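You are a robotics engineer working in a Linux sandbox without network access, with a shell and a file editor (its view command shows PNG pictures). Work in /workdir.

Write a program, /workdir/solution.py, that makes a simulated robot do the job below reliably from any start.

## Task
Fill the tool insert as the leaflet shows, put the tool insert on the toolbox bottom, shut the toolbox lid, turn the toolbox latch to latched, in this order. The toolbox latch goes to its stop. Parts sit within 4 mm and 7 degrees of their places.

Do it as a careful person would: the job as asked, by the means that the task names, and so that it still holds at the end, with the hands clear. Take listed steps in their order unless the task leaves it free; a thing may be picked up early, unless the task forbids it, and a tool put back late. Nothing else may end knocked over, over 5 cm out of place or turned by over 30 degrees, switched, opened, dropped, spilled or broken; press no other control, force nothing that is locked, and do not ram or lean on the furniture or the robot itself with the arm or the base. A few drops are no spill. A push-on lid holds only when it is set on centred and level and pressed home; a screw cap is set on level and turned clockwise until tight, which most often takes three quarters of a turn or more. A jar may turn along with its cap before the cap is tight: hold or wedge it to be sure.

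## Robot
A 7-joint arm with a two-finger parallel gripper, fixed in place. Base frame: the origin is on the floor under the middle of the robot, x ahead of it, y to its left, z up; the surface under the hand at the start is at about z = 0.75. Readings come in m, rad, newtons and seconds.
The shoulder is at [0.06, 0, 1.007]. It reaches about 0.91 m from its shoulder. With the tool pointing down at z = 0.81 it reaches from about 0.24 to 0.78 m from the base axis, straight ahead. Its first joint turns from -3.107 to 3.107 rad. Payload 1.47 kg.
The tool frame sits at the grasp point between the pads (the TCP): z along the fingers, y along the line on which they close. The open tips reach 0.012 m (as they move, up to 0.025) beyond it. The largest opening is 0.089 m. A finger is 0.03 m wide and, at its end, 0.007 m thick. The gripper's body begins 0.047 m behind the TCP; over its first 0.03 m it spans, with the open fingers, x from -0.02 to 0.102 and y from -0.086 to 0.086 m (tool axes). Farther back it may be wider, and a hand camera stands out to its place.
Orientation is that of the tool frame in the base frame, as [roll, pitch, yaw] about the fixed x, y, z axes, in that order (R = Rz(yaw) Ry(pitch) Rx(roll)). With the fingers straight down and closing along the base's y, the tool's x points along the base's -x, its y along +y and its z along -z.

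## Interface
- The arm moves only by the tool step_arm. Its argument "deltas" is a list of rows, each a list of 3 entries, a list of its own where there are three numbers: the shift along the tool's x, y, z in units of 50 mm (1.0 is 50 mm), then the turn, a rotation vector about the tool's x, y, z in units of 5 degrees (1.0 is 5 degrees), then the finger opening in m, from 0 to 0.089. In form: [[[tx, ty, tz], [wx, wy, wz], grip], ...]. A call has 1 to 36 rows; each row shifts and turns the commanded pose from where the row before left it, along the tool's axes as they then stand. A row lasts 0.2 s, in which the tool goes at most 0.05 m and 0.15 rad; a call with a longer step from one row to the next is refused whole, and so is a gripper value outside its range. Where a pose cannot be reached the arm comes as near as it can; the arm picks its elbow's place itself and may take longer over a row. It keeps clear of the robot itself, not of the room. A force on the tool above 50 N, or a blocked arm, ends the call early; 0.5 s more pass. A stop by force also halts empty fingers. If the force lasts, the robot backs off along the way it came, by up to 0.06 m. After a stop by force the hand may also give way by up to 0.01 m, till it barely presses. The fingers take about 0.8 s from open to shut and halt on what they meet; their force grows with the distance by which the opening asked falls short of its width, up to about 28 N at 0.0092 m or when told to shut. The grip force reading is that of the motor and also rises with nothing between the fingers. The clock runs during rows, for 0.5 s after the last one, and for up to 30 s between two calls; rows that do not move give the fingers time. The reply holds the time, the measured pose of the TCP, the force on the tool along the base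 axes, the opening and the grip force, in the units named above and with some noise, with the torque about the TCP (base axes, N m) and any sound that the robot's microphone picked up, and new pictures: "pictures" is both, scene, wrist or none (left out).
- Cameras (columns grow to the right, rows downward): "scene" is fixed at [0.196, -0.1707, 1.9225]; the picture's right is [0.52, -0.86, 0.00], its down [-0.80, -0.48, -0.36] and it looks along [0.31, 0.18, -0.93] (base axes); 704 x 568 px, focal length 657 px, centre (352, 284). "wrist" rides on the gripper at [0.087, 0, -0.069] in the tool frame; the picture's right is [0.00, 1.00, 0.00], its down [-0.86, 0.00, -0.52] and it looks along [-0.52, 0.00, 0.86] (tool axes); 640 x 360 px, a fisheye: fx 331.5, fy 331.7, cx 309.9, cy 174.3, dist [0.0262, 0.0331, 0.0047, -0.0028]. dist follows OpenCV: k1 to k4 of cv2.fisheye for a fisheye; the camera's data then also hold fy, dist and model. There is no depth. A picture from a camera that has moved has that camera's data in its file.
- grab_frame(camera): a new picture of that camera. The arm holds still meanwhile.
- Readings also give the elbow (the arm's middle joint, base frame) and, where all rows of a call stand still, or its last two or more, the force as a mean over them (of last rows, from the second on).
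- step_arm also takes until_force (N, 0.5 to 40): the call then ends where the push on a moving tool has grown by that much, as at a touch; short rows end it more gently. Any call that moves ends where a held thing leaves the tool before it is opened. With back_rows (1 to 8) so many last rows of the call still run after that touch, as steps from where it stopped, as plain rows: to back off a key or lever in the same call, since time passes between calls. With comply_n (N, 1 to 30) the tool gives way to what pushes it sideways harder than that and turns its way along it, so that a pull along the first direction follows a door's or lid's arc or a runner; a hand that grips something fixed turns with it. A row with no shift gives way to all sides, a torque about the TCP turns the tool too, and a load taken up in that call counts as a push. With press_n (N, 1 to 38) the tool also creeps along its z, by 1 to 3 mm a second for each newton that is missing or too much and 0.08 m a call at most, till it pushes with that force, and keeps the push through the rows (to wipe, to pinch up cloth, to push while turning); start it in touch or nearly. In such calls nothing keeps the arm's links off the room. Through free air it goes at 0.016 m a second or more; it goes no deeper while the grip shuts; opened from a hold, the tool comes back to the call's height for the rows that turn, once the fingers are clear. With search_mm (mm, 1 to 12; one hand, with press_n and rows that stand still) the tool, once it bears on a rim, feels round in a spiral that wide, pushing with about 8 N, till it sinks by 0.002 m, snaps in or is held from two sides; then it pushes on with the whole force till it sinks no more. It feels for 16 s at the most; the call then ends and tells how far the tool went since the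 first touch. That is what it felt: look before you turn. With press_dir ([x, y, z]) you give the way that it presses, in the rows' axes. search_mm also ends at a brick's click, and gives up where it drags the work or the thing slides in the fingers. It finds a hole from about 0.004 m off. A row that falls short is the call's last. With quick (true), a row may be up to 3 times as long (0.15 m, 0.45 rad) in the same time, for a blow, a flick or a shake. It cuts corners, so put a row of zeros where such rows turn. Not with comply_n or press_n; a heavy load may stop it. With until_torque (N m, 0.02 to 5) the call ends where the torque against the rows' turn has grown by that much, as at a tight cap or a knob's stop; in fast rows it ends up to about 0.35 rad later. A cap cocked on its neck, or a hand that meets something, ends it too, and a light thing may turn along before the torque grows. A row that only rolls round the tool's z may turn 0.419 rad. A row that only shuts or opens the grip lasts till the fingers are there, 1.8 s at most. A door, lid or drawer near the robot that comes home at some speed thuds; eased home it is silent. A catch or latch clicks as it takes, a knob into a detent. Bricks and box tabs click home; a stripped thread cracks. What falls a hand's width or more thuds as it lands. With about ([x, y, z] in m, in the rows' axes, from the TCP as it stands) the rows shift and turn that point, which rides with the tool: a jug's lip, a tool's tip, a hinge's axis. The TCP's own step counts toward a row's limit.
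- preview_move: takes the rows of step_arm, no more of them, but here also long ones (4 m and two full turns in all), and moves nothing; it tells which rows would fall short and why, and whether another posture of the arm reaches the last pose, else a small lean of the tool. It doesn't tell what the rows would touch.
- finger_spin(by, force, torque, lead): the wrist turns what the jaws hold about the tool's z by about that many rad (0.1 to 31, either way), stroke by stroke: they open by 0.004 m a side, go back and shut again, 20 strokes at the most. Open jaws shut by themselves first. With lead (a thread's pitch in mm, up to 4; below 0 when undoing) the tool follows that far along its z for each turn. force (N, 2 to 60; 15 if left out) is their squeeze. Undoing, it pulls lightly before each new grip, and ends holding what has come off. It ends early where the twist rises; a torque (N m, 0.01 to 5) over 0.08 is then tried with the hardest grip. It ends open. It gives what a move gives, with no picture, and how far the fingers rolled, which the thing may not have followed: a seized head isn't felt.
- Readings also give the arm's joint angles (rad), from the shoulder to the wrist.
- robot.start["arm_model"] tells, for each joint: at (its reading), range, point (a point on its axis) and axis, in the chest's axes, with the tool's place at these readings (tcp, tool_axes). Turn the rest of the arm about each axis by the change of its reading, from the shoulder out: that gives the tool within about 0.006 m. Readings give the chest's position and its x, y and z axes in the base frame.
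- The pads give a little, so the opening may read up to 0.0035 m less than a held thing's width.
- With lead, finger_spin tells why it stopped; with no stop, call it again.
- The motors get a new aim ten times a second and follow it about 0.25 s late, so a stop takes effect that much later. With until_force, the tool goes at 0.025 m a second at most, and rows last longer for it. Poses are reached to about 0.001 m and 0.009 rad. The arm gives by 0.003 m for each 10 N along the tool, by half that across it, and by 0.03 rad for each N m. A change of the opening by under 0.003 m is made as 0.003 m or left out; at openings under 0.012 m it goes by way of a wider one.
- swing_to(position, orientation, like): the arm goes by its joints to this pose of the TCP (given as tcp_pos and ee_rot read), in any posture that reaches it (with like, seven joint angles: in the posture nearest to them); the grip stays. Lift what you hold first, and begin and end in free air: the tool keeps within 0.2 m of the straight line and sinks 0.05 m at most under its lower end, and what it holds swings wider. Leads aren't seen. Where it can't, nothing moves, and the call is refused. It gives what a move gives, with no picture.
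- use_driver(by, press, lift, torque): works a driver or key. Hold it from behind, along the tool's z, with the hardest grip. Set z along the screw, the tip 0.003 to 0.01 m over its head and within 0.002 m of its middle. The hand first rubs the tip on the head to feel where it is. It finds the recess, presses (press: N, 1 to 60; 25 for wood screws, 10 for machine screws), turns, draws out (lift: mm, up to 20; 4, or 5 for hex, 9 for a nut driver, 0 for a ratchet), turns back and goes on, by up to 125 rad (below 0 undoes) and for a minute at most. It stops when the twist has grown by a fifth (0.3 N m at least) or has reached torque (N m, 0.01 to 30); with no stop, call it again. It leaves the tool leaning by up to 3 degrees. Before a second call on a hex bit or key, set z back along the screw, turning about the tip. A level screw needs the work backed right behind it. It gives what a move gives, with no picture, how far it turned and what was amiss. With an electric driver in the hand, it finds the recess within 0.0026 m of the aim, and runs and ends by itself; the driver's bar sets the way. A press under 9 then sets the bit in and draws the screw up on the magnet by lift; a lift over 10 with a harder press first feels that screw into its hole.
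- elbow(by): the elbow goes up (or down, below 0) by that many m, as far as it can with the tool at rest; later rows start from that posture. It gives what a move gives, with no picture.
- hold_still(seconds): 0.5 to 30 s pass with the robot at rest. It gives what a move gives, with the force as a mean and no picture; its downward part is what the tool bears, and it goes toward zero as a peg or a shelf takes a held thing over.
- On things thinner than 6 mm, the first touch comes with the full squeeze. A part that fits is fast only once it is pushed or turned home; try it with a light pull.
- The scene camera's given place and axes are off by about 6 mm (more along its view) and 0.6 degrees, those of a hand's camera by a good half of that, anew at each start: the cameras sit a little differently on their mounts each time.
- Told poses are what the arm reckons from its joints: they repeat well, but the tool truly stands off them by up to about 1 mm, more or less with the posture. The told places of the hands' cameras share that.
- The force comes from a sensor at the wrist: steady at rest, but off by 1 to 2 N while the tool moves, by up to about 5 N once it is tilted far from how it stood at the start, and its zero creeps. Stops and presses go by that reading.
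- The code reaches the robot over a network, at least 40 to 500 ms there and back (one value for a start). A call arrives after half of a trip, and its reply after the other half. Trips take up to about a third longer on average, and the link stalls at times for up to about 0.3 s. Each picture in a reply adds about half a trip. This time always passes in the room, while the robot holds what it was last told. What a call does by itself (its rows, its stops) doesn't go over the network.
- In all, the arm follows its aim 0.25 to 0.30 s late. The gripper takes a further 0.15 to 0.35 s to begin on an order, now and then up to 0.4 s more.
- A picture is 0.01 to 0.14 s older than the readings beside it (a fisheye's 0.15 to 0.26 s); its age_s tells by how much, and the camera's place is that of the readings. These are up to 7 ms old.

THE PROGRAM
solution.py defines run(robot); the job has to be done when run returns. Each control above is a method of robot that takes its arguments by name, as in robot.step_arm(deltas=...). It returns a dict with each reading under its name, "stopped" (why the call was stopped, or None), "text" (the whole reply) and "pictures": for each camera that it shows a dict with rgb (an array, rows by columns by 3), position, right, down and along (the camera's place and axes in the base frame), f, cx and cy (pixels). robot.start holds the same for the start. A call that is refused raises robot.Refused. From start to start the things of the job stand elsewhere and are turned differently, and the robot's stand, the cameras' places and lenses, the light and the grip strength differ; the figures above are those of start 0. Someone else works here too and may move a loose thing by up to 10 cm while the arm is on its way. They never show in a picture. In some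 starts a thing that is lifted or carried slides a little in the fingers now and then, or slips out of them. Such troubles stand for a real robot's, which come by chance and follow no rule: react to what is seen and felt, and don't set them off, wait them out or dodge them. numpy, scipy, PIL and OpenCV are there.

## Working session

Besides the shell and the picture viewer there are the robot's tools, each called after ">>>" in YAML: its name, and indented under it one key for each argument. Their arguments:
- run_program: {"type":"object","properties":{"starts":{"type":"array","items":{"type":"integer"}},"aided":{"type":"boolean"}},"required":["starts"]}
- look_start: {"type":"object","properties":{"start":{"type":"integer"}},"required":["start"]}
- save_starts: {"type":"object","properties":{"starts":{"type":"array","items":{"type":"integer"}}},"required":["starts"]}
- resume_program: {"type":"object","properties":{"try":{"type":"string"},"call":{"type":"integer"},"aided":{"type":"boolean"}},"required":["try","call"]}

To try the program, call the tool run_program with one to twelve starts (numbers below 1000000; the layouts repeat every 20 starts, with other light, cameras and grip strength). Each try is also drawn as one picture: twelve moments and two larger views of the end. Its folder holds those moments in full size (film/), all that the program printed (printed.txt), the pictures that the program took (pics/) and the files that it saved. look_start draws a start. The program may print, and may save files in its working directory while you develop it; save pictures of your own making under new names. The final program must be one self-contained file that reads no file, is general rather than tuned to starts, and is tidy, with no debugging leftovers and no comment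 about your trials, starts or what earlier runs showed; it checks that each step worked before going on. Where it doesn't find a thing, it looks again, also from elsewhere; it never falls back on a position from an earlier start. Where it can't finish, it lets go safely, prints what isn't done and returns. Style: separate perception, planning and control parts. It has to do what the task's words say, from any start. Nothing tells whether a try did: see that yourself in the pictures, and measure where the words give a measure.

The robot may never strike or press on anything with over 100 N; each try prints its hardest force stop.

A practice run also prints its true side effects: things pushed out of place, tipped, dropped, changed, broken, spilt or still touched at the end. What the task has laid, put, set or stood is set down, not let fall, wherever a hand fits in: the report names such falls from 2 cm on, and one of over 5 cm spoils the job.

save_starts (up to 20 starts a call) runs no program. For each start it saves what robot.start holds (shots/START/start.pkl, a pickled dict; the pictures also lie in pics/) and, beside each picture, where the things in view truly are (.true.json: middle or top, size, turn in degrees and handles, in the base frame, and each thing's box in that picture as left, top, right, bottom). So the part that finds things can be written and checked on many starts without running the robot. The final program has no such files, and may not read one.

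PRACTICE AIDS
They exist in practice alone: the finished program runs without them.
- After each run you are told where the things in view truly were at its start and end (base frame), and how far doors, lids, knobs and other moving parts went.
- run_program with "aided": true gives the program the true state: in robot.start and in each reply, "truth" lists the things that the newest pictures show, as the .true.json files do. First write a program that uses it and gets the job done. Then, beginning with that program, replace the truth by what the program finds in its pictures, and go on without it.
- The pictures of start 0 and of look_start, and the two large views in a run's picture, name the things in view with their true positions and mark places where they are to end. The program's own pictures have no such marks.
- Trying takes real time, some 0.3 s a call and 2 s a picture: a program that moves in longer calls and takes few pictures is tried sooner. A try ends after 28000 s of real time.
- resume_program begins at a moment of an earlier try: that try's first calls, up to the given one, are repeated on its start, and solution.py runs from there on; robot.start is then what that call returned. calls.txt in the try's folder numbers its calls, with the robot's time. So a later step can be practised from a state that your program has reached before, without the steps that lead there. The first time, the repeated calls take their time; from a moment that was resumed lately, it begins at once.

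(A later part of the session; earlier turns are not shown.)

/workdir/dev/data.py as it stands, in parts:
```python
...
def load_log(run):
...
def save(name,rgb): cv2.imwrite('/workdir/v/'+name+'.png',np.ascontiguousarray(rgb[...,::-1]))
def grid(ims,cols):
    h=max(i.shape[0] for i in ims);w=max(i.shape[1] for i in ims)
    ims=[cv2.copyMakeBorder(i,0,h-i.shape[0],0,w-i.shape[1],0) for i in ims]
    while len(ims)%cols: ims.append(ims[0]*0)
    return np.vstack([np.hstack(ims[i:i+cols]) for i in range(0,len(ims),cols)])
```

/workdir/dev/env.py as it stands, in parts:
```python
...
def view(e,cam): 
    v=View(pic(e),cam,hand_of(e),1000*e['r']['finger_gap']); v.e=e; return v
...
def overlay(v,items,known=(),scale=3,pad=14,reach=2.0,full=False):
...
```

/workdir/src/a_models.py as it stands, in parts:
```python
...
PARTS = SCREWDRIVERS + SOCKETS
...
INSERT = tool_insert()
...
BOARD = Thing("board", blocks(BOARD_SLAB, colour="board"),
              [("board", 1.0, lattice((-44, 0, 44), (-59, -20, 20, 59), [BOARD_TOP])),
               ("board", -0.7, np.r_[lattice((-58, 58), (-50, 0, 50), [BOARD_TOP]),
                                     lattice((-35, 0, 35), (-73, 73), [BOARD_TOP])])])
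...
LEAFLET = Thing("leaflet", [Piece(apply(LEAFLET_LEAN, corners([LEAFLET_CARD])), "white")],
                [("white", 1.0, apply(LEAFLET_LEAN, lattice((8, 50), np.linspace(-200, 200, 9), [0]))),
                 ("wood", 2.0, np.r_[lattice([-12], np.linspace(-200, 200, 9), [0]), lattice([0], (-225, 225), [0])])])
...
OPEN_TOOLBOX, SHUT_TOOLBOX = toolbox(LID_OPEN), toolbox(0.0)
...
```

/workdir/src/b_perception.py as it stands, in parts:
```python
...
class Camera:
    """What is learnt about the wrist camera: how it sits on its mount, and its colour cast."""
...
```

```bash
cd /workdir; cat dev/hooks.py dev/rec.py dev/env.py dev/data.py dev/pl.sh; cat dev/truthlib.py; ls dev runs
```

```text
# ---- dev hooks
np.set_printoptions(precision=1,suppress=True,linewidth=200)
JOB=[None]
def _d(a,b,axes=None):
    axes=level_frame(a) if axes is None else axes
    return np.r_[(b[:3,3]-a[:3,3])@axes[:3,:3], turn_vector(b@inv(a))@axes[:3,:3]/DEG]
_track=track
def track(thing,guess,views,leeway,reach=8.0,known=(),axes=None):
    import sys
    who=sys._getframe(1).f_code.co_name
    if who=='detect' or who=='<listcomp>': return _track(thing,guess,views,leeway,reach,known,axes)
    keep=[]; global fit_outline; _f=fit_outline
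    def spy(*a,**k):
        keep.append(_f(*a,**k)); return keep[-1]
    fit_outline=spy
    try: f=_track(thing,guess,views,leeway,reach,known,axes)
    finally: fit_outline=_f
    g=keep[0] if keep else None
    LOG[-1].setdefault('fits',[]).append(dict(who=who,thing=thing.name,shut=thing is SHUT_TOOLBOX,guess=guess,pose=g and g.pose,ok=f is not None,leeway=leeway,axes=axes,views=[v.index for v in views],mount=views[0].camera.mount.copy(),gains=views[0].camera.gains,known=[(t.name,t is SHUT_TOOLBOX,p) for t,p in known]))
    dbg('  fit',who,thing.name[:10],'ok' if f else 'FAIL',*(() if g is None else ('sup',np.round(100*np.array(g.support)).astype(int),'col %.2f'%g.colour,'d',_d(guess,g.pose,axes))))
    return f
_detect=detect
def detect(thing,views,area,known=()):
    t=time.time(); f=_detect(thing,views,area,known)
    dbg('  detect',thing.name[:10],*(['NONE'] if f is None else (np.round(100*np.array(f.support)).astype(int),'col %.2f'%f.colour,f.pose[:3,3],'%d/%d'%(heading_of(f.pose)/DEG,rise_of(f.pose)/DEG))),'%.1fs'%(time.time()-t)); return f
_View=View
class View(_View):
    def __init__(s,picture,*a):
        _View.__init__(s,picture,*a); s.index=picture.get('index')
def _wrap(cls,name):
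    f=getattr(cls,name)
    def g(self,*a,**k):
        JOB[0]=self; tag(name+' '+' '.join(getattr(x,'name','') or getattr(getattr(x,'thing',None),'name','') for x in a))
        dbg('==',TAG[0],'@%d'%(len(LOG)-1), self.carried.name if self.carried else '')
        try: return f(self,*a,**k)
        except Setback as e:
            if not hasattr(e,'said'): e.said=1; dbg('!! SETBACK',e)
            raise
    setattr(cls,name,g)
for _n in ('find','take','put','back_off'): _wrap(Worker,_n)
for _n in ('survey','calibrate','take_stock','seat','fill_insert','stow_insert','shut_lid','turn_latch'): _wrap(Job,_n)

# ---- dev recorder
import pickle, time, traceback
LOG=[]; TAG=['']; TRUTH={}
def dbg(*a):
    print(*a, file=open('p.txt','a'))
def tag(t): TAG[0]=t
class Recorder:
    def __init__(s, robot):
        s._r=robot; s.Refused=robot.Refused; s.start=dict(robot.start)
        if 'arm_model' not in s.start: s.start['arm_model']=ARM_MODEL
        s._keep('start',{},s.start)
    def _keep(s,name,kw,r):
        for p in (r.get('pictures') or {}).values(): p['index']=len(LOG)
        r=dict(r); pics=r.get('pictures') or {}
        if name=='preview_move': dbg('   preview',{k:v for k,v in r.items() if k!='text'},r['text'][:300])
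        r['pictures']={c:{k:v for k,v in p.items() if k!='rgb'} for c,p in pics.items()}
        for t in r.get('truth',[]) or []: TRUTH[t['name']]=t
        LOG.append(dict(call=name,kw=kw,r=r,tag=TAG[0]))
        if 'tcp_pos' in r:
            known=('t:','tcp_pos','ee_rot','wrist_force','mean force','moment','finger_gap','grasp_force','joint','elbow','chest','joints allow')
            extra=[l for l in r['text'].split('\n') if not l.startswith(known)] if name!='start' else []
            dbg('   #%d'%(len(LOG)-1),name[:5],len(kw.get('deltas',[])),{k:v for k,v in kw.items() if k not in('deltas','position','orientation','like','pictures')} or '','t',r['t'],np.round(np.array(r['tcp_pos'])*1000,1).tolist(),'F',r.get('mean force',r['wrist_force']),'g',round(r['finger_gap']*1000,1),r['grasp_force'],'q',np.round(r['joint angles'],2).tolist(),'PIC' if pics else '',extra or '',r['stopped'] or '')
    def __getattr__(s,name):
        f=getattr(s._r,name)
        def g(**kw):
            try: r=f(**kw)
            except s.Refused as e:
                dbg('   refused',name,str(e)[:200]); raise
            s._keep(name,kw,r); return r
        return g
ARM_MODEL={'at': [1.20515, -0.4962, -0.57125, 1.72613, -0.26948, 1.83417, -2.52235], 'range': [[-3.05433, 3.05433], [-2.02458, 2.05949], [-3.05433, 3.05433], [-0.05236, 3.15905], [-3.05433, 3.05433], [-1.65806, 3.10669], [-3.05433, 3.05433]], 'point': [[0.06, 0.0, 0.0], [0.06, 0.0, 0.0], [0.0101, -0.1303, 0.2577], [0.0505, -0.1041, 0.2787], [0.3161, 0.0597, 0.4398], [0.3161, 0.0597, 0.4398], [0.3779, 0.1038, 0.3427]], 'axis': [[0.0, 0.0, 1.0], [-0.9339, 0.3575, 0.0], [-0.1702, -0.4445, 0.8794], [-0.6156, 0.7448, 0.2574], [0.7865, 0.5604, 0.2597], [-0.5804, 0.8144, 0.0003], [-0.0008, -0.0002, -1.0]], 'tcp': [0.3778, 0.1038, 0.1929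], 'tool_axes': [[-1.0, 0.0001, 0.0008], [0.0001, 1.0, -0.0002], [-0.0008, -0.0002, -1.0]]}
_run=run
def run(robot):
    t0=time.time()
    try: _run(Recorder(robot))
    except Exception:
        dbg(traceback.format_exc()); raise
    finally:
        pickle.dump(LOG,open('log.pkl','wb')); dbg('real s',round(time.time()-t0))
import sys,time
sys.path.insert(0,'/workdir/dev')
from data import *
exec(''.join(open('/workdir/src/'+f).read() for f in ('a_models.py','b_perception.py','c_planning.py')))
exec(open('/workdir/dev/truthlib.py').read())
np.set_printoptions(precision=2,suppress=True,linewidth=170)
RUNS=['012_start2','012_start17']+['013_start%d'%i for i in (24,39,21,23,27,28,31,38)]
def hand_of(e): return frame(Rotation.from_euler('xyz',e['r']['ee_rot']).as_matrix(),1000*np.array(e['r']['tcp_pos']))
def view(e,cam): 
    v=View(pic(e),cam,hand_of(e),1000*e['r']['finger_gap']); v.e=e; return v
def setup(run,verbose=False,cal=True):
    L=load_log(run); E=[e for e in L if 'file' in e]; cam=Camera(); cam.balance([pic(e) for e in E if e['tag']=='survey'][:3])
    T=true_poses([e for e in E if e['tag']=='cal'][0]['truth'])
    if not cal: return E,cam,T
    V=[view(e,cam) for e in E if e['tag']=='cal']
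    f=fit_outline(INSERT,T[INSERT],V,(20,20,0.5,0,0,0.3),14,mount_leeway=(4,4,4,.01,.01,.01))
    if verbose: print(run,cam.gains,np.array(f.support),f.samples,apply(inv(T[INSERT]),f.pose[:3,3]),round(wrap(heading_of(f.pose)-heading_of(T[INSERT]))/DEG,2),'mount',cam.mount[:3,3],turn_vector(cam.mount)/DEG)
    T[INSERT]=f.pose
    return E,cam,T
def views(E,cam,t): return [view(e,cam) for e in E if e['tag']==t]
def err(P,Q): return np.r_[apply(inv(Q),P[:3,3]),wrap(heading_of(P)-heading_of(Q))/DEG]
def show(v,g=0.7): return (255*np.clip(v.image/1.1,0,1)**g).astype(np.uint8)
def ortho(v,F,xr,yr,res):
    xs=np.arange(xr[0],xr[1],res); ys=np.arange(yr[1],yr[0],-res)
    P=apply(F,np.stack(np.broadcast_arrays(xs[None],ys[:,None],0),-1))
    return v.sample(v.project(P))
def to8(im,g=0.7): return (255*np.clip(im/1.1,0,1)**g).astype(np.uint8)
def ruled(im,xr,yr,res,step=10):
    im=im.copy()
    for x in np.arange(np.ceil(xr[0]/step),xr[1]/step):
        u=int(round((x*step-xr[0])/res)); im[::6,min(u,im.shape[1]-1)]=(255,0,0); cv2.putText(im,'%d'%round(x*step),(u+2,12),0,0.4,(0,0,0),3);cv2.putText(im,'%d'%round(x*step),(u+2,12),0,0.4,(255,255,0),1)
    for y in np.arange(np.ceil(yr[0]/step),yr[1]/step):
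        u=int(round((yr[1]-y*step)/res)); im[min(u,im.shape[0]-1),::6]=(255,0,0); cv2.putText(im,'%d'%round(y*step),(2,u-2),0,0.4,(0,0,0),3);cv2.putText(im,'%d'%round(y*step),(2,u-2),0,0.4,(255,255,0),1)
    return im
def overlay(v,items,known=(),scale=3,pad=14,reach=2.0,full=False):
    im=cv2.resize(show(v),None,fx=scale,fy=scale,interpolation=cv2.INTER_CUBIC); U=[]
    for model,pose in items:
        o=visible_outline(model,pose,v,[k for k in known if k[0] is not model])
        if len(o)==0: continue
        n,off,ok=find_edges(v,o,reach); u=v.project(o[:,0]); U.append(u)
        for a,f,k in zip(u,off,ok): cv2.circle(im,tuple(int(round(x)) for x in (a+0.5)*scale-0.5),1,(0,255,0) if k and abs(f)<1.2 else (255,0,0),-1)
    if full or not U: return im
    u=np.vstack(U); lo=(np.maximum(u.min(0)-pad,0)*scale).astype(int); hi=((u.max(0)+pad)*scale).astype(int)
    return im[lo[1]:hi[1],lo[0]:hi[0]]
import pickle,glob,os,cv2,numpy as np
def load_log(run):
    d='/workdir/runs/'+run; L=pickle.load(open(d+'/log.pkl','rb'))
    n=sum('wrist' in e['r']['pictures'] for e in L)
    files=sorted(glob.glob(d+'/pics/*_wrist.png'),key=lambda f:int(os.path.basename(f).split('_')[0]))
    files=files[len(files)-n:]; k=0; T={}
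    for i,e in enumerate(L):
        e['i']=i
        for t in e['r'].get('truth',[]) or []: T[t['name']]=t
        e['truth']=dict(T)
        if 'wrist' in e['r']['pictures']: e['file']=files[k]; k+=1
    return L
def pic(e):
    p=dict(e['r']['pictures']['wrist']); p['rgb']=cv2.imread(e['file'])[...,::-1].copy(); return p
def gam(im,g=0.7):
    f=im.astype(np.float32); f/=np.percentile(f,99.5); return (255*np.clip(f,0,1)**g).astype(np.uint8)
def save(name,rgb): cv2.imwrite('/workdir/v/'+name+'.png',np.ascontiguousarray(rgb[...,::-1]))
def grid(ims,cols):
    h=max(i.shape[0] for i in ims);w=max(i.shape[1] for i in ims)
    ims=[cv2.copyMakeBorder(i,0,h-i.shape[0],0,w-i.shape[1],0) for i in ims]
    while len(ims)%cols: ims.append(ims[0]*0)
    return np.vstack([np.hstack(ims[i:i+cols]) for i in range(0,len(ims),cols)])
#!/bin/bash
# pl.sh run from to : compact log
sed -n "${2:-1},${3:-\$}p" /workdir/runs/$1/p.txt | grep -v ' swing 0' | sed -e 's/ q \[[^]]*\]//' -e 's/step_ //' -e 's/^ *//' -e "s/{'until_force': /u/" -e 's/  */ /g' | cut -c1-${4:-170}
NAMES={p:(p.name.replace(' socket',' wrench socket') if p.is_socket else p.name.replace('mains tester','mains tester screwdriver')) for p in PARTS}
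def true_part(p,t):
    c=1000*np.array(t['centre'])
    if p.is_socket:
        if t['tilt']<30: return axis_pose(c,0,np.pi/2)
        return axis_pose(c,(t['yaw']+90)*DEG,0)
    return axis_pose(c,t['yaw']*DEG,-t['tilt']*DEG)
def true_poses(T):
    D={}
    if 'tool insert' in T:
        t=T['tool insert']; D[INSERT]=axis_pose((1000*t['centre'][0],1000*t['centre'][1],753.5),t['yaw']*DEG)
    if 'toolbox bottom' in T:
        t=T['toolbox bottom']; D[OPEN_TOOLBOX]=axis_pose((1000*t['top'][0],1000*t['top'][1],750),(t['yaw']+90)*DEG)
    for p,n in NAMES.items():
        if n in T: D[p]=true_part(p,T[n])
    return D
dev:
S.pkl
b2.py
b3.py
build.sh
bundle.py
c1.py
cal1.py
cal10.npy
cal2.py
cal9.npy
cam.py
data.py
e1.py
e2.py
e3.py
e4.py
e5.py
env.py
hooks.py
kin_test.py
lay.py
lib0.py
lib1.py
mont.py
o1.txt
pl.sh
rec.py
refine.py
t1.py
t2.py
t3.py
t4.py
t5.py
t6.py
t7.py
t8.py
t9.py
tplan.py
tplan2.py
tplan3.py
truthlib.py

runs:
002_start10
003_start10
004_start9
005_start9
006_start9
007_start9
008_start9
009_start9
010_start9
011_start9
012_start17
012_start2
013_start21
013_start23
013_start24
013_start27
013_start28
013_start31
013_start38
013_start39
014_start0
014_start6
015_start0
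015_start6
```

```bash
cd /workdir; grep -v '^   #' runs/015_start6/p.txt | cut -c1-150 | head -220
```

```text
== survey  @0 
== calibrate  @8 
  fit sight tool inser ok sup [95] col 0.88 d [ 0.5 -0.6 -0.   0.   0.   0.8]
== take_stock  @18 
  detect big cross- [88 98 77] col 0.98 [ 494.1 -211.1  760.3] -77/-2 2.5s
  detect slim flat  NONE 1.6s
  detect slim cross [63 97 88] col 0.94 [ 633.3 -495.6  755.3] 38/-2 2.2s
  detect mains test [60 82 93 76] col 0.61 [ 621.2 -250.3  756.5] -72/-2 2.5s
  detect green sock [67] col 0.34 [698.1 -41.6 766.5] -138/0 0.3s
  detect yellow soc [79] col 0.66 [642.1  50.6 771.5] -85/90 0.5s
  detect red socket [73] col 0.86 [575.6 -49.  760. ] 136/0 0.5s
  detect pink socke [82] col 0.79 [509.9 -85.3 763. ] 150/0 0.5s
  detect purple soc [81] col 0.61 [698.3  50.5 771.5] 178/90 0.5s
  detect white sock NONE 0.4s
== fill_insert  @21 
== seat big cross-head screwdriver @21 
== find big cross-head screwdriver @21 
  fit sight big cross- ok sup [79] col 0.98 d [-0.6 -2.2 -0.   0.  -0.  -0.4]
  detect slim flat  NONE 0.5s
  fit measure big cross- ok sup [78 86] col 0.90 d [-0.2  0.1  0.1 -0.  -0.5  0.1]
  fit measure big cross- ok sup [76 86] col 0.90 d [ 0.1  0.   0.   0.  -0.  -0. ]
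== take big cross-head screwdriver  @25 
  fit keep_up_with big cross- ok sup [94] col 0.71 d [ 0.7 -0.6 -0.   0.   0.  -0.4]
  fit keep_up_with big cross- ok sup [90] col 0.79 d [ 0.   0.   0.  -0.  -0.  -0.1]
  fit check_hold big cross- ok sup [85] col 0.64 d [-0.5  0.4 -0.5 -0.  -0.4 -0.2]
== put  @34 big cross-head screwdriver
  fit check_hold big cross- ok sup [94] col 0.63 d [ 0.6 -0.3 -0.6  0.   0.1 -0. ]
  fit keep_up_with tool inser ok sup [67] col 0.90 d [ 0.6 -0.5  0.   0.   0.  -0.1]
  fit check_hold big cross- ok sup [75] col 0.65 d [ 0.9  0.3 -0.6  0.   0.3  0. ]
  fit keep_up_with tool inser ok sup [60] col 0.50 d [ 2.2  0.9 -0.  -0.   0.  -0. ]
  fit keep_up_with tool inser ok sup [73] col 0.50 d [ 0.2  1.3  0.  -0.   0.  -0.6]
  fit check_seat big cross- ok sup [89] col 0.81 d [ 1.8 -0.3  1.2  0.   0.2 -0.3]
== seat slim flat screwdriver @49 
== find slim flat screwdriver @49 
  detect slim flat  NONE 0.5s
  detect slim flat  [64] col 1.00 [ -97.7 -500.9  755.4] -24/0 0.5s
  fit sight slim flat  FAIL sup [24] col 0.00 d [-1.2 -0.6  0.  -0.   0.   0.9]
  detect slim flat  NONE 0.3s
  fit sight slim flat  FAIL sup [5] col 0.00 d [0.1 1.3 0.  0.  0.  3.7]
  detect slim flat  NONE 0.5s
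  fit sight slim flat  FAIL
  detect slim flat  [72] col 0.61 [ 484.4 -431.1  755.4] 44/0 0.5s
  fit sight slim flat  ok sup [68] col 1.00 d [4.4 2.6 0.  0.  0.  0.1]
  fit measure slim flat  ok sup [86 80] col 1.00 d [ 5.9  0.   0.2  0.  -0.1  0.1]
  fit measure slim flat  ok sup [86 71] col 1.00 d [ 0.  -0.1 -0.  -0.  -0.  -0. ]
== take slim flat screwdriver  @63 
  fit keep_up_with slim flat  ok sup [97] col 0.96 d [ 0.3 -0.1  0.  -0.   0.  -0.2]
  fit keep_up_with slim flat  ok sup [83] col 1.00 d [ 0.6  0.2  0.   0.  -0.   0.1]
  fit check_hold slim flat  ok sup [67] col 0.95 d [-0.7 -0.5  0.   0.1  0.1  0. ]
== put  @72 slim flat screwdriver
  fit check_hold slim flat  ok sup [85] col 0.29 d [-1.2  0.6 -0.7 -0.1 -0.5  0.1]
  fit keep_up_with tool inser ok sup [73] col 0.95 d [ 0.4 -0.6 -0.   0.   0.  -0. ]
  fit check_hold slim flat  ok sup [73] col 0.31 d [-0.2  0.1  0.7 -0.   0.4 -0. ]
  fit keep_up_with tool inser ok sup [62] col 0.50 d [ 0.8 -0.  -0.   0.   0.   0. ]
  fit keep_up_with tool inser ok sup [72] col 0.46 d [-0.6  0.1 -0.   0.   0.   0. ]
  fit check_seat slim flat  ok sup [89] col 1.00 d [-1.1 -0.2 -0.4  0.   0.6  0.1]
== seat slim cross-head screwdriver @87 
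== find slim cross-head screwdriver @87 
  fit sight slim cross ok sup [65] col 0.81 d [-1.9  2.4  0.  -0.   0.   0.5]
  fit measure slim cross ok sup [64 88] col 0.73 d [ 0.9 -0.   0.   0.  -0.5 -0.1]
  fit measure slim cross ok sup [63 88] col 0.73 d [ 0.  -0.   0.  -0.  -0.   0.2]
== take slim cross-head screwdriver  @91 
  fit keep_up_with slim cross ok sup [90] col 0.92 d [ 0.2 -0.5  0.  -0.   0.  -0.7]
  fit keep_up_with slim cross ok sup [89] col 0.98 d [ 0.3  0.4 -0.   0.   0.   0.5]
  fit check_hold slim cross ok sup [82] col 0.34 d [ 0.1 -1.1 -0.2  0.1 -0.2  0.5]
== put  @104 slim cross-head screwdriver
  fit check_hold slim cross ok sup [89] col 0.56 d [-0.5  0.2 -0.4 -0.1 -0.9  0.5]
  fit keep_up_with tool inser ok sup [90] col 0.86 d [-2.   0.4 -0.  -0.  -0.  -0. ]
  fit check_hold slim cross ok sup [92] col 0.61 d [-0.2  0.4 -0.2 -0.  -0.6 -0.4]
  fit keep_up_with tool inser ok sup [86] col 0.87 d [-0.3 -0.2  0.  -0.  -0.   0. ]
  fit keep_up_with tool inser ok sup [88] col 0.90 d [ 0.2  0.   0.   0.  -0.  -0. ]
  fit check_seat slim cross ok sup [88] col 0.76 d [-0.5  0.4 -0.1  0.   0.2 -0.4]
== seat mains tester @113 
== find mains tester @113 
  fit sight mains test ok sup [97] col 0.73 d [-1.9 -1.7 -0.   0.  -0.  -0.5]
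  fit measure mains test ok sup [96 93] col 0.76 d [ 0.1  0.1  0.2  0.   0.  -0.1]
  fit measure mains test ok sup [97 93] col 0.76 d [-0. -0.  0. -0.  0.  0.]
== take mains tester  @117 
  fit keep_up_with mains test ok sup [95] col 0.57 d [ 0.2 -0.2 -0.   0.   0.  -0.1]
  fit keep_up_with mains test ok sup [89] col 0.77 d [ 0.5  0.1 -0.   0.   0.  -0.1]
  fit check_hold mains test ok sup [83] col 0.65 d [-0.3 -0.2 -0.   0.   0.2  0.1]
== put  @127 mains tester
  fit check_hold mains test ok sup [92] col 0.59 d [ 2.   0.5 -0.9 -0.   0.2  0.1]
  fit keep_up_with tool inser ok sup [88] col 0.76 d [ 0.1  0.1 -0.   0.  -0.  -0. ]
  fit check_hold mains test ok sup [96] col 0.58 d [ 0.4 -0.2 -0.2  0.   0.6 -0. ]
  fit keep_up_with tool inser ok sup [82] col 0.88 d [-0.3  0.  -0.   0.  -0.  -0.1]
  fit keep_up_with tool inser ok sup [81] col 0.76 d [ 0.3  0.8  0.   0.  -0.   0.1]
  fit check_seat mains test ok sup [88] col 0.59 d [ 1.6  0.2  0.7  0.  -0.9 -0.1]
== seat green socket @142 
== find green socket @142 
  fit sight green sock FAIL sup [31] col 0.97 d [ 2.9 -0.2 -0.   0.   0.  -0.5]
  detect green sock [92] col 0.60 [699.2 -40.7 771.5] -111/89 0.5s
  fit sight yellow soc ok sup [90] col 0.84 d [-2.1  0.7  0.   0.   0.   0.4]
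  fit sight purple soc ok sup [74] col 0.58 d [-1.1 -1.9  0.  -0.   0.   0.5]
  detect white sock [72] col 0.67 [631.6 -38.4 771.5] 87/90 0.5s
  fit measure green sock ok sup [93 81] col 0.49 d [ 1.3 -0.7  1.3  0.   0.   0. ]
  fit measure green sock FAIL sup [87 50] col 0.52 d [-0.9  0.4  0.   0.   0.   0. ]
  fit sight green sock ok sup [100] col 0.51 d [ 0.5 -0.2  0.   0.   0.  -0. ]
  fit sight green sock ok sup [81] col 0.27 d [ 1.2 -0.4  0.   0.  -0.  -0.1]
  fit sight yellow soc ok sup [85] col 0.61 d [ 1.9  0.1 -0.  -0.  -0.   0.2]
  fit sight purple soc ok sup [86] col 0.98 d [ 1.3  1.5  0.   0.  -0.   0.1]
  fit sight white sock ok sup [75] col 0.35 d [-1.1  0.3  0.   0.   0.   0. ]
  fit measure green sock ok sup [78 73] col 0.37 d [-0.6 -0.1  1.1  0.   0.   0. ]
  fit measure green sock ok sup [81 69] col 0.23 d [ 0.1 -0.1  0.   0.   0.   0. ]
== take green socket  @152 
  fit keep_up_with green sock ok sup [76] col 0.45 d [ 0.5 -0.5  0.   0.   0.   0. ]
  fit keep_up_with green sock ok sup [82] col 0.43 d [ 0.2 -0.3  0.   0.   0.   0. ]
  fit check_hold green sock ok sup [91] col 0.40 d [-0.4 -0.1  0.   0.1 -0.2 -0.1]
== put  @161 green socket
  fit check_hold green sock ok sup [83] col 0.41 d [-1.1  0.5 -0.7  0.1 -1.5  0.4]
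  fit keep_up_with tool inser ok sup [92] col 0.50 d [ 0.2  0.4  0.   0.  -0.   0. ]
  fit check_hold green sock ok sup [95] col 0.35 d [-0.1 -0.1  0.2  0.1  0.6 -0. ]
  fit keep_up_with tool inser ok sup [87] col 0.37 d [ 0.4  0.1  0.   0.  -0.   0. ]
  fit keep_up_with tool inser ok sup [93] col 0.41 d [-1.4  0.6  0.  -0.  -0.   0.2]
  fit check_seat green sock ok sup [68] col 0.46 d [ 0.  -0.3  0.4 -0.   1.2 -0. ]
== seat yellow socket @171 
== find yellow socket @171 
  fit sight yellow soc ok sup [86] col 0.33 d [ 1.7  0.   0.  -0.   0.   0.2]
  fit sight purple soc ok sup [82] col 0.44 d [-0.6  1.   0.   0.  -0.  -0.5]
  fit sight white sock FAIL sup [76] col 0.00 d [-1.2  0.   0.  -0.   0.  -0.2]
  detect white sock [77] col 1.00 [632.2 -57.3 758. ] 24/0 0.5s
  fit measure yellow soc ok sup [86 81] col 0.46 d [-0.7  0.3  1.4  0.   0.   0. ]
  fit measure yellow soc ok sup [78 52] col 0.57 d [ 0.3 -0.1  0.   0.   0.   0. ]
== take yellow socket  @177 
  fit keep_up_with yellow soc FAIL sup [91] col 0.17 d [-0.  -0.8  0.   0.   0.   0. ]
!! SETBACK the yellow socket isn't where it was
== back_off  @180 
== seat yellow socket @182 
== find yellow socket @182 
  fit sight yellow soc ok sup [87] col 0.33 d [ 0.   0.2  0.   0.   0.  -0.2]
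  fit sight purple soc ok sup [79] col 0.33 d [ 0.2 -0.2  0.  -0.   0.  -0.2]
  fit sight white sock FAIL sup [38] col 0.79 d [ 3.2 -1.  -0.  -0.  -0.  -0.6]
  detect white sock [62] col 0.30 [630.8 -51.5 767. ] -123/0 0.5s
  fit measure yellow soc ok sup [88 79] col 0.43 d [ 0.2 -0.6  1.1  0.   0.   0. ]
  fit measure yellow soc ok sup [83 60] col 0.56 d [0.  0.3 0.  0.  0.  0. ]
== take yellow socket  @186 
  fit keep_up_with yellow soc ok sup [82] col 0.32 d [-0.8  0.2  0.   0.   0.   0. ]
  fit keep_up_with yellow soc ok sup [85] col 0.33 d [-0.4 -0.1  0.   0.   0.   0. ]
  fit check_hold yellow soc ok sup [75] col 0.67 d [ 0.3 -0.3  0.   0.1 -0.  -0.3]
== put  @195 yellow socket
  fit check_hold yellow soc ok sup [86] col 0.65 d [ 1.2  0.7 -1.2 -0.1  0.7  0.7]
  fit keep_up_with tool inser ok sup [93] col 0.55 d [-0.5 -0.  -0.   0.  -0.  -0. ]
  fit check_hold yellow soc ok sup [81] col 0.50 d [ 0.3 -0.3 -0.9 -0.1 -1.  -0.3]
  fit keep_up_with tool inser ok sup [84] col 0.58 d [ 0.5 -0.3  0.  -0.  -0.   0. ]
  fit keep_up_with tool inser ok sup [92] col 0.73 d [-0.2  0.2  0.   0.  -0.  -0. ]
  fit check_seat yellow soc ok sup [86] col 0.50 d [ 1.1  0.8 -0.1  0.   0.1  0. ]
== seat red socket @208 
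== find red socket @208 
  fit sight red socket FAIL sup [47] col 0.98 d [-2.3  0.9  0.  -0.  -0.  -0.6]
  detect red socket [75] col 0.40 [700.4   4.7 771.5] -148/90 0.6s
  fit sight red socket ok sup [94] col 0.54 d [ 2.3 -0.2  0.  -0.   0.  -0.1]
  fit sight purple soc ok sup [79] col 1.00 d [ 0.5 -0.1  0.  -0.   0.   0.5]
  fit sight white sock ok sup [58] col 0.50 d [-1.   0.1  0.  -0.  -0.  -2.6]
  detect white sock [77] col 0.25 [581.5 -16.2 762. ] -91/0 0.5s
  fit measure red socket ok sup [94 84] col 0.51 d [-0.6 -0.2  1.2  0.   0.   0. ]
  fit measure red socket ok sup [52 86] col 0.48 d [-0.4 -0.5 -0.   0.   0.   0. ]
== take red socket  @214 
  fit keep_up_with red socket ok sup [80] col 0.51 d [-0.5 -0.9  0.   0.   0.   0. ]
  fit keep_up_with red socket ok sup [77] col 0.73 d [ 0.1 -0.5 -0.   0.   0.   0. ]
  fit check_hold red socket ok sup [80] col 0.99 d [-0.3 -0.1  0.   0.1 -0.   0.1]
== put  @223 red socket
  fit check_hold red socket ok sup [80] col 0.98 d [ 1.   0.4 -1.   0.1  0.4 -0.4]
  fit keep_up_with tool inser ok sup [84] col 0.87 d [-0.5 -0.2 -0.   0.  -0.  -0.1]
  fit check_hold red socket ok sup [85] col 0.65 d [-0.3 -0.1  0.1 -0.1 -0.7  0.1]
  fit keep_up_with tool inser ok sup [73] col 0.78 d [-0.3 -0.1  0.  -0.  -0.   0.1]
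  fit keep_up_with tool inser ok sup [83] col 0.89 d [ 1.6 -0.  -0.   0.  -0.  -0.3]
  fit check_seat red socket ok sup [74] col 0.62 d [-0.6  0.   0.7  0.   0.3  0. ]
== seat pink socket @232 
== find pink socket @232 
  fit sight pink socke FAIL sup [17] col 0.63 d [-0.9 -1.3 -0.  -0.   0.   2.7]
  detect pink socke NONE 0.6s
  fit sight pink socke FAIL sup [23] col 0.65 d [ 2.1  1.6  0.   0.   0.  -4.8]
  detect pink socke [77] col 0.45 [644.4   4.4 771.5] -119/90 0.6s
  fit sight pink socke ok sup [79] col 0.49 d [ 1.8 -1.5  0.   0.   0.   1.2]
  fit sight purple soc ok sup [83] col 0.99 d [-0.5  0.2 -0.  -0.  -0.  -0.2]
  fit sight white sock FAIL sup [84] col 0.00 d [ 1.1 -1.3 -0.   0.   0.   1.5]
  detect white sock NONE 0.6s
  fit measure pink socke ok sup [87 82] col 0.37 d [-0.6 -0.4  1.4  0.   0.   0. ]
  fit measure pink socke ok sup [69 58] col 0.40 d [ 0.   0.7 -0.   0.   0.   0. ]
== take pink socket  @242 
  fit keep_up_with pink socke ok sup [79] col 0.27 d [-0.9  0.3  0.   0.   0.   0. ]
  fit keep_up_with pink socke ok sup [75] col 0.58 d [-0.1  0.4 -0.   0.   0.   0. ]
  fit check_hold pink socke ok sup [81] col 0.67 d [-0.7 -0.5 -0.1 -0.1 -0.2  0.1]
== put  @255 pink socket
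  fit check_hold pink socke ok sup [83] col 0.66 d [-0.2  0.6 -0.9  0.2  0.1 -0.1]
  fit keep_up_with tool inser ok sup [95] col 0.68 d [ 0.9  0.3  0.  -0.  -0.  -0. ]
  fit check_hold pink socke ok sup [86] col 0.66 d [ 0.3 -0.1 -0.3  0.1 -0.6  0. ]
  fit keep_up_with tool inser ok sup [89] col 0.22 d [ 0.2  0.3  0.   0.  -0.  -0. ]
  fit keep_up_with tool inser ok sup [96] col 0.61 d [-0.4 -0.  -0.   0.  -0.   0.1]
  fit check_seat pink socke ok sup [70] col 0.50 d [-0.5 -0.1  0.1 -0.   0.1 -0. ]
== seat purple socket @270 
== find purple socket @270 
  fit sight purple soc ok sup [73] col 0.65 d [ 0.6 -0.5  0.  -0.   0.  -0.6]
  fit measure purple soc ok sup [78 92] col 0.54 d [-0.5 -0.2  1.1  0.   0.   0. ]
  fit measure purple soc ok sup [60 89] col 0.51 d [ 0.  -0.4 -0.   0.   0.   0. ]
== take purple socket  @276 
  fit keep_up_with purple soc ok sup [85] col 0.49 d [-0.4 -0.5  0.   0.   0.   0. ]
  fit keep_up_with purple soc ok sup [80] col 0.22 d [ 0.2 -0.3  0.   0.   0.   0. ]
  fit check_hold purple soc ok sup [74] col 0.22 d [-0.3  0.  -0.1 -0.   0.1  0. ]
== put  @285 purple socket
  fit check_hold purple soc ok sup [90] col 0.60 d [-1.  -0.5 -0.5 -0.1 -0.5 -0.4]
  fit keep_up_with tool inser ok sup [87] col 0.76 d [-0.1 -0.1  0.   0.  -0.   0.1]
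  fit check_hold purple soc ok sup [81] col 0.55 d [ 0.2  0.1 -0.3  0.  -0.3  0.1]
  fit keep_up_with tool inser ok sup [78] col 0.78 d [-0.1  0.1  0.  -0.  -0.  -0.1]
  fit keep_up_with tool inser ok sup [86] col 0.72 d [ 0.2 -0.2  0.  -0.  -0.   0. ]
  fit check_seat purple soc ok sup [69] col 0.65 d [-0.2  0.1  0.4 -0.   1.2  0. ]
== seat white socket @298 
== find white socket @298 
  fit sight white sock ok sup [57] col 0.50 d [ 0.6 -1.9 -0.  -0.  -0.  -2.4]
  detect white sock [74] col 0.67 [501.9 -76.8 758. ] 97/0 0.5s
  fit measure white sock ok sup [94 73] col 0.73 d [-0.5  2.9 -5.3 -0.   1.1  0.6]
!! SETBACK the white socket can't be got at
== back_off  @306 
== seat white socket @308 
== find white socket @308 
  fit sight white sock FAIL sup [36] col 0.85 d [-1.3 -0.7 -0.  -0.  -0.  -0.9]
  detect white sock [72] col 0.82 [632.8 -40.3 771.5] -171/90 0.5s
  fit sight white sock ok sup [64] col 0.54 d [ 2.2 -0.1  0.  -0.   0.   0.5]
  detect white sock [69] col 0.58 [630.6 -40.5 771.5] -80/90 0.6s
  fit measure white sock ok sup [70 74] col 0.63 d [-0.5  1.   1.7  0.   0.   0. ]
```

```bash
cd /workdir; grep -v '^   #' runs/015_start6/p.txt | cut -c1-150 | sed -n '232,300p'; cat > dev/env2.py <<'EOF'
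exec(open('/workdir/dev/env.py').read())
THINGS={t.name:t for t in (*PARTS,INSERT,BOARD,LEAFLET,OPEN_TOOLBOX)}
def thing_of(n,shut=False): return SHUT_TOOLBOX if shut else THINGS[n]
def fits_of(run):
    L=load_log(run)
    for e in L:
        for f in e.get('fits',[]):
            f['e']=e; f['L']=L; f['run']=run; yield f
def unpack(f):
    cam=Camera(); cam.mount=f['mount'].copy(); cam.gains=f['gains']
    return thing_of(f['thing'],f['shut']),[view(f['L'][i],cam) for i in f['views']],[(thing_of(n,s),p) for n,s,p in f['known']]
EOF
cat > dev/u1.py <<'EOF'
exec(open('/workdir/dev/env2.py').read())
F=[f for f in fits_of('015_start6') if f['thing']=='toolbox']
ims=[]
for f in F:
    print(f['e']['i'],f['who'],f['ok'],f['views'])
for f in [F[-1],F[-2]]:
    t,V,K=unpack(f)
    for v in V: ims.append(overlay(v,[(t,f['pose'])],K,scale=1.5,full=True))
save('a',grid(ims,2))
EOF
python dev/u1.py
```

```text
  fit check_seat white sock ok sup [66] col 0.67 d [-0.8 -0.6 -0.3 -0.  -0.1 -0. ]
== find tool insert @336 
  fit sight tool inser ok sup [85] col 0.60 d [ 0.4 -0.3  0.   0.   0.   0.2]
  fit measure tool inser ok sup [89 87] col 0.58 d [ 0.2 -0.1 -0.   0.   0.  -0.2]
  fit check_seat big cross- ok sup [77 94] col 0.91 d [ 1.  -0.1  1.3 -0.  -0.4 -0.1]
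  fit check_seat slim flat  ok sup [70 72] col 0.85 d [-0.3 -0.8 -0.3  0.   0.5  0.2]
  fit check_seat slim cross ok sup [88 90] col 0.84 d [-0.4  0.3 -0.4  0.   0.1 -0.5]
  fit check_seat mains test ok sup [97 90] col 0.69 d [ 1.4 -0.   0.2  0.  -0.2  0.1]
  fit check_seat green sock ok sup [76 81] col 0.44 d [-0.1 -0.  -1.  -0.   0.2  0. ]
  fit check_seat yellow soc ok sup [90 88] col 0.50 d [-0.1 -0.5 -0.1  0.  -0.2 -0. ]
  fit check_seat red socket ok sup [79 81] col 0.38 d [-0.4 -0.5 -0.4 -0.  -0.2  0. ]
  fit check_seat pink socke ok sup [87 83] col 0.49 d [-0.1 -0.  -0.7  0.   0.3  0. ]
  fit check_seat purple soc ok sup [82 74] col 0.49 d [ 0.   0.1 -0.3  0.   1.1  0. ]
  fit check_seat white sock ok sup [75 82] col 0.83 d [-0.3  0.  -0.9  0.   1.2 -0. ]
== stow_insert  @340 
== find toolbox @340 
  fit sight toolbox ok sup [56] col 0.79 d [-6.   2.8 -0.   0.   0.  -0.6]
  detect toolbox [90] col 0.70 [565.7 331.4 750. ] 27/0 0.2s
  fit measure toolbox ok sup [89 94] col 0.76 d [ 0.1  0.   0.  -0.  -0.   0. ]
== find tool insert @344 
  fit sight tool inser ok sup [90] col 0.62 d [-0.2  0.2  0.   0.   0.   0.2]
  fit measure tool inser ok sup [91 87] col 0.54 d [ 0.1 -0.1  0.   0.   0.  -0.1]
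== take tool insert  @348 
  fit keep_up_with tool inser ok sup [83] col 0.74 d [-0.1  0.   0.   0.  -0.   0.2]
  fit keep_up_with tool inser ok sup [74] col 0.63 d [-0.2 -0.3  0.   0.  -0.  -0.1]
  fit check_hold tool inser ok sup [64] col 0.70 d [-0.1  0.8 -0.  -0.1  0.1 -0. ]
== put  @357 tool insert
  fit check_hold tool inser ok sup [81] col 0.74 d [ 1.  -1.2 -0.4  0.3  0.1  0.4]
  fit keep_up_with toolbox ok sup [89] col 1.00 d [-0.2 -0.8  0.  -0.   0.  -0.3]
  fit check_hold tool inser ok sup [81] col 0.82 d [ 0.2  0.1  0.1 -0.5  0.1 -0.1]
  fit keep_up_with toolbox ok sup [85] col 1.00 d [ 0.6  0.1  0.  -0.   0.   0. ]
  fit keep_up_with toolbox ok sup [90] col 0.48 d [-0.5 -0.3  0.  -0.   0.   0. ]
  fit keep_up_with tool inser ok sup [78] col 0.80 d [-0.3  0.2 -0.  -0.  -0.   0. ]
== shut_lid  @372 
== find toolbox @372 
  fit sight toolbox ok sup [83] col 0.71 d [-0.   1.1 -0.  -0.  -0.   0.2]
  fit measure toolbox ok sup [83 85] col 0.60 d [ 0.1 -0.1 -0.  -0.  -0.   0. ]
   preview {'stopped': None, 'every row is in reach': '', 'truth': [{'name': 'tool insert', 'centre': [0.568, 0.333, 0.785], 'size': [0.228, 0.101, 0.
  fit keep_up_with toolbox FAIL sup [32] col 0.97 d [ 0.  -0.4 -0.  -0.   0.   0.2]
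!! SETBACK the toolbox isn't where it was
== back_off  @380 
== shut_lid  @381 
== find toolbox @381 
  fit sight toolbox ok sup [72] col 0.67 d [-0.2  0.1 -0.  -0.  -0.  -0.1]
  fit measure toolbox ok sup [77 80] col 0.60 d [ 0.3 -0.1 -0.  -0.  -0.   0. ]
   preview {'stopped': None, 'every row is in reach': '', 'truth': [{'name': 'tool insert', 'centre': [0.568, 0.333, 0.785], 'size': [0.228, 0.101, 0.
  fit keep_up_with toolbox FAIL sup [35] col 0.97 d [-0.3 -0.5 -0.   0.   0.   0.3]
!! SETBACK the toolbox isn't where it was
== back_off  @389 
real s 1419
342 sight True [342]
344 measure True [342, 344]
360 keep_up_with True [360]
362 keep_up_with True [362]
372 keep_up_with True [372]
374 sight True [374]
376 measure True [374, 376]
380 keep_up_with False [380]
383 sight True [383]
385 measure True [383, 385]
389 keep_up_with False [389]
```

View /workdir/v/a.png

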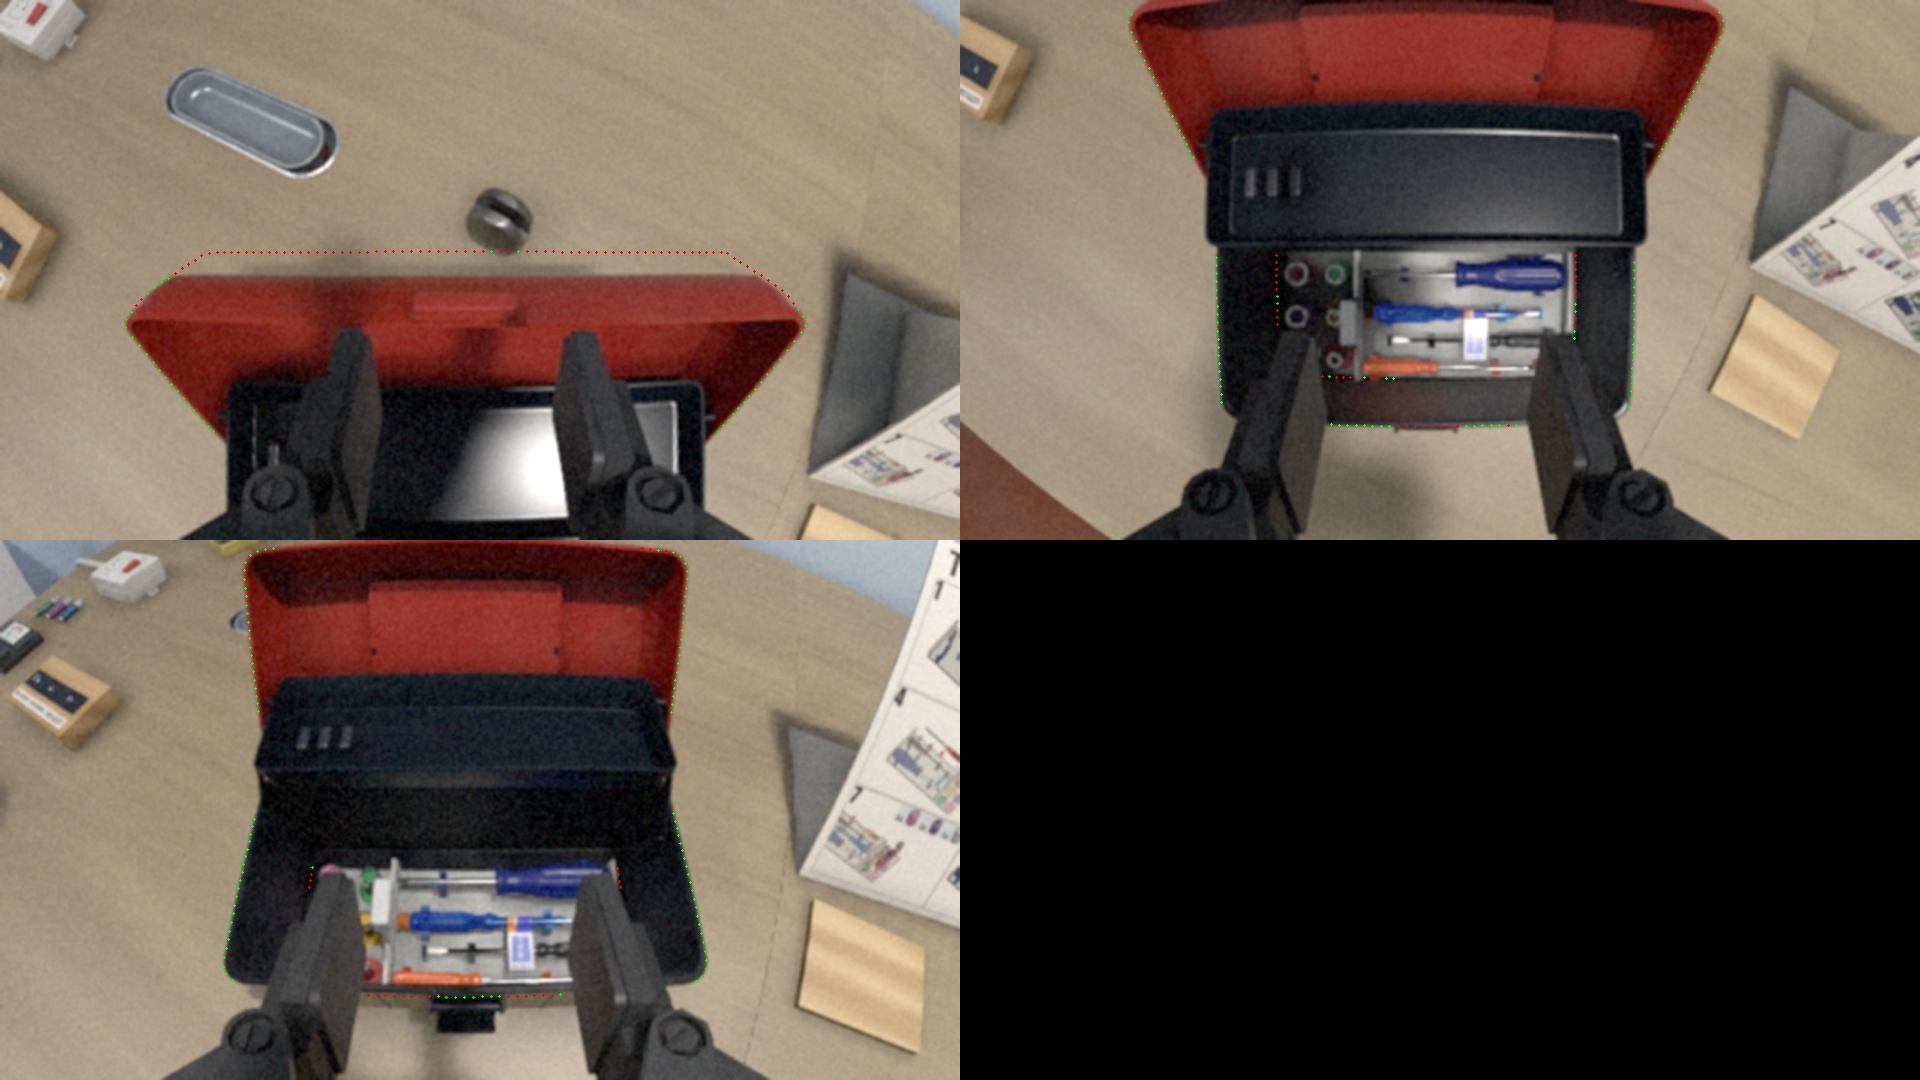

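```bash
cd /workdir; cat dev/bundle.py; ls runs/008_start9 runs/008_start9/pics runs/010_start9/pics runs/011_start9/pics | head -80
```

```text
from env import *
from scipy.spatial import cKDTree
def bundle(make,P,free,data,leeway,iters=3,reach=(4,3,2.5),prior=1.5):
    """data: list of dict(pose, anchor, views, known)"""
    P=dict(P); P0=dict(P); n=len(free)
    for it in range(iters):
        th=make(P); pert=[make({**P,k:P[k]+0.3}) for k in free]; A=[];b=[]; sup=[]
        for di,d in enumerate(data):
            for v in d['views']:
                o=visible_outline(th,d['pose'],v,d.get('known',()))
                if len(o)<6: continue
                nm,off,ok=find_edges(v,o,reach[min(it,len(reach)-1)]); sup.append(np.mean(ok&(abs(off)<1.2))); o=o[ok]; nm=nm[ok]; pts=o[:,0]; u=v.project(pts)
                if len(o)<3: continue
                g=np.einsum('anp,np->na',v.project(pts+0.1*np.eye(3)[:,None])-u,nm)/0.1
                R=np.zeros((len(o),n+6*len(data))); R[:,n+6*di:n+6*di+6]=twist_rows(g,pts,d['pose'])
                for k,t in enumerate(pert):
                    o2=visible_outline(t,d['pose'],v,d.get('known',())); u2=v.project(o2[:,0]); dist,ix=cKDTree(np.c_[u2,3*o2[:,2]@d['pose'][:3,:3]*2]).query(np.c_[u,3*o[:,2]@d['pose'][:3,:3]*2])
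                    t2=unit(v.project(o2[ix,0]+.1*o2[ix,1])-u2[ix]); n2=unit(nm-t2*(t2*nm).sum(1)[:,None])
                    c=((u2[ix]-u)*n2).sum(1)/0.3; R[:,k]=np.where(abs(c)<1.3*norm(g,axis=1)+.1,c,0)
                A.append(R); b.append(off[ok])
        A=np.vstack(A); b=np.concatenate(b)
        W=np.r_[np.full(n,1/prior**2),np.tile(1/np.maximum(leeway,1e-6)**2,len(data))]*25
        cur=np.concatenate([[P[k]-P0[k] for k in free]]+[np.r_[(inv(d['anchor'])@d['pose'])[:3,3],turn_vector(inv(d['anchor'])@d['pose'])] for d in data])
        cur[:n]*=0.2
        x=np.zeros(A.shape[1])
        for s in (2,1.5,1,.7,.5,.5):
            w=1/(1+((b-A@x)/s)**2); x=np.linalg.solve(A.T*w@A+np.diag(W),A.T@(w*b)-W*cur)
        for k,dx in zip(free,x): P[k]=round(float(P[k]+dx),2)
        for di,d in enumerate(data): s=x[n+6*di:n+6*di+6]; d['pose']=d['pose']@shift(*s[:3])@turn(*s[3:])
        print(it,'support %.2f'%np.mean(sup),{k:P[k] for k in free},flush=True)
    return P
if __name__=='__main__':
    data=[]
    for r in RUNS:
        E,cam,T=setup(r); V=views(E,cam,'box')+views(E,cam,'survey')[:1]
        data.append(dict(anchor=T[OPEN_TOOLBOX],pose=fit_outline(OPEN_TOOLBOX,T[OPEN_TOOLBOX],V,(3,3,.1,0,0,.02),6).pose,views=V))
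    P=bundle(lambda P:toolbox(LID_OPEN,P),toolbox.__defaults__[0],'rx ry rr lx ly lr fx0 fx1 fy tab tabw'.split(),data,(1,1,.3,0,0,.008),4)
    th=toolbox(LID_OPEN,P)
    for d in data: print(err(d['pose'],d['anchor']).round(1),[ (err(f.pose,d['pose'])[[0,1,3]].round(1).tolist(),round(float(f.support[0]),2)) for f in (fit_outline(th,d['anchor']@shift(4,4),[v],(20,20,.1,0,0,.3),8) for v in d['views'])])
    save('a',grid([overlay(v,[(th,d['pose'])],scale=1.5,full=True) for d in (data[0],data[7]) for v in d['views'][0:3:2]],2))
runs/008_start9:
calls.txt
film
film.png
log.pkl
p.txt
pics
printed.txt
solution.py

runs/008_start9/pics:
000_scene.json
000_scene.png
000_wrist.json
000_wrist.png
007_scene.json
007_scene.png
008_scene.json
008_scene.png
009_scene.json
009_scene.png
010_scene.json
010_scene.png
011_scene.json
011_scene.png
012_scene.json
012_scene.png
013_scene.json
013_scene.png
014_scene.json
014_scene.png
018_wrist.json
018_wrist.png
020_wrist.json
020_wrist.png
021_scene.json
021_scene.png
022_scene.json
022_scene.png
023_scene.json
023_scene.png
023_wrist.json
023_wrist.png
024_scene.json
024_scene.png
024_wrist.json
024_wrist.png

runs/010_start9/pics:
032_scene.json
032_scene.png
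032_wrist.json
032_wrist.png
033_scene.json
033_scene.png
038_scene.json
038_scene.png
038_wrist.json
038_wrist.png
039_scene.json
039_scene.png
040_scene.json
040_scene.png
040_wrist.json
040_wrist.png
041_scene.json
041_scene.png
042_scene.json
042_scene.png
042_wrist.json
042_wrist.png
043_scene.json
043_scene.png
044_scene.json
044_scene.png
044_wrist.json
044_wrist.png
045_scene.json
045_scene.png
046_scene.json
```

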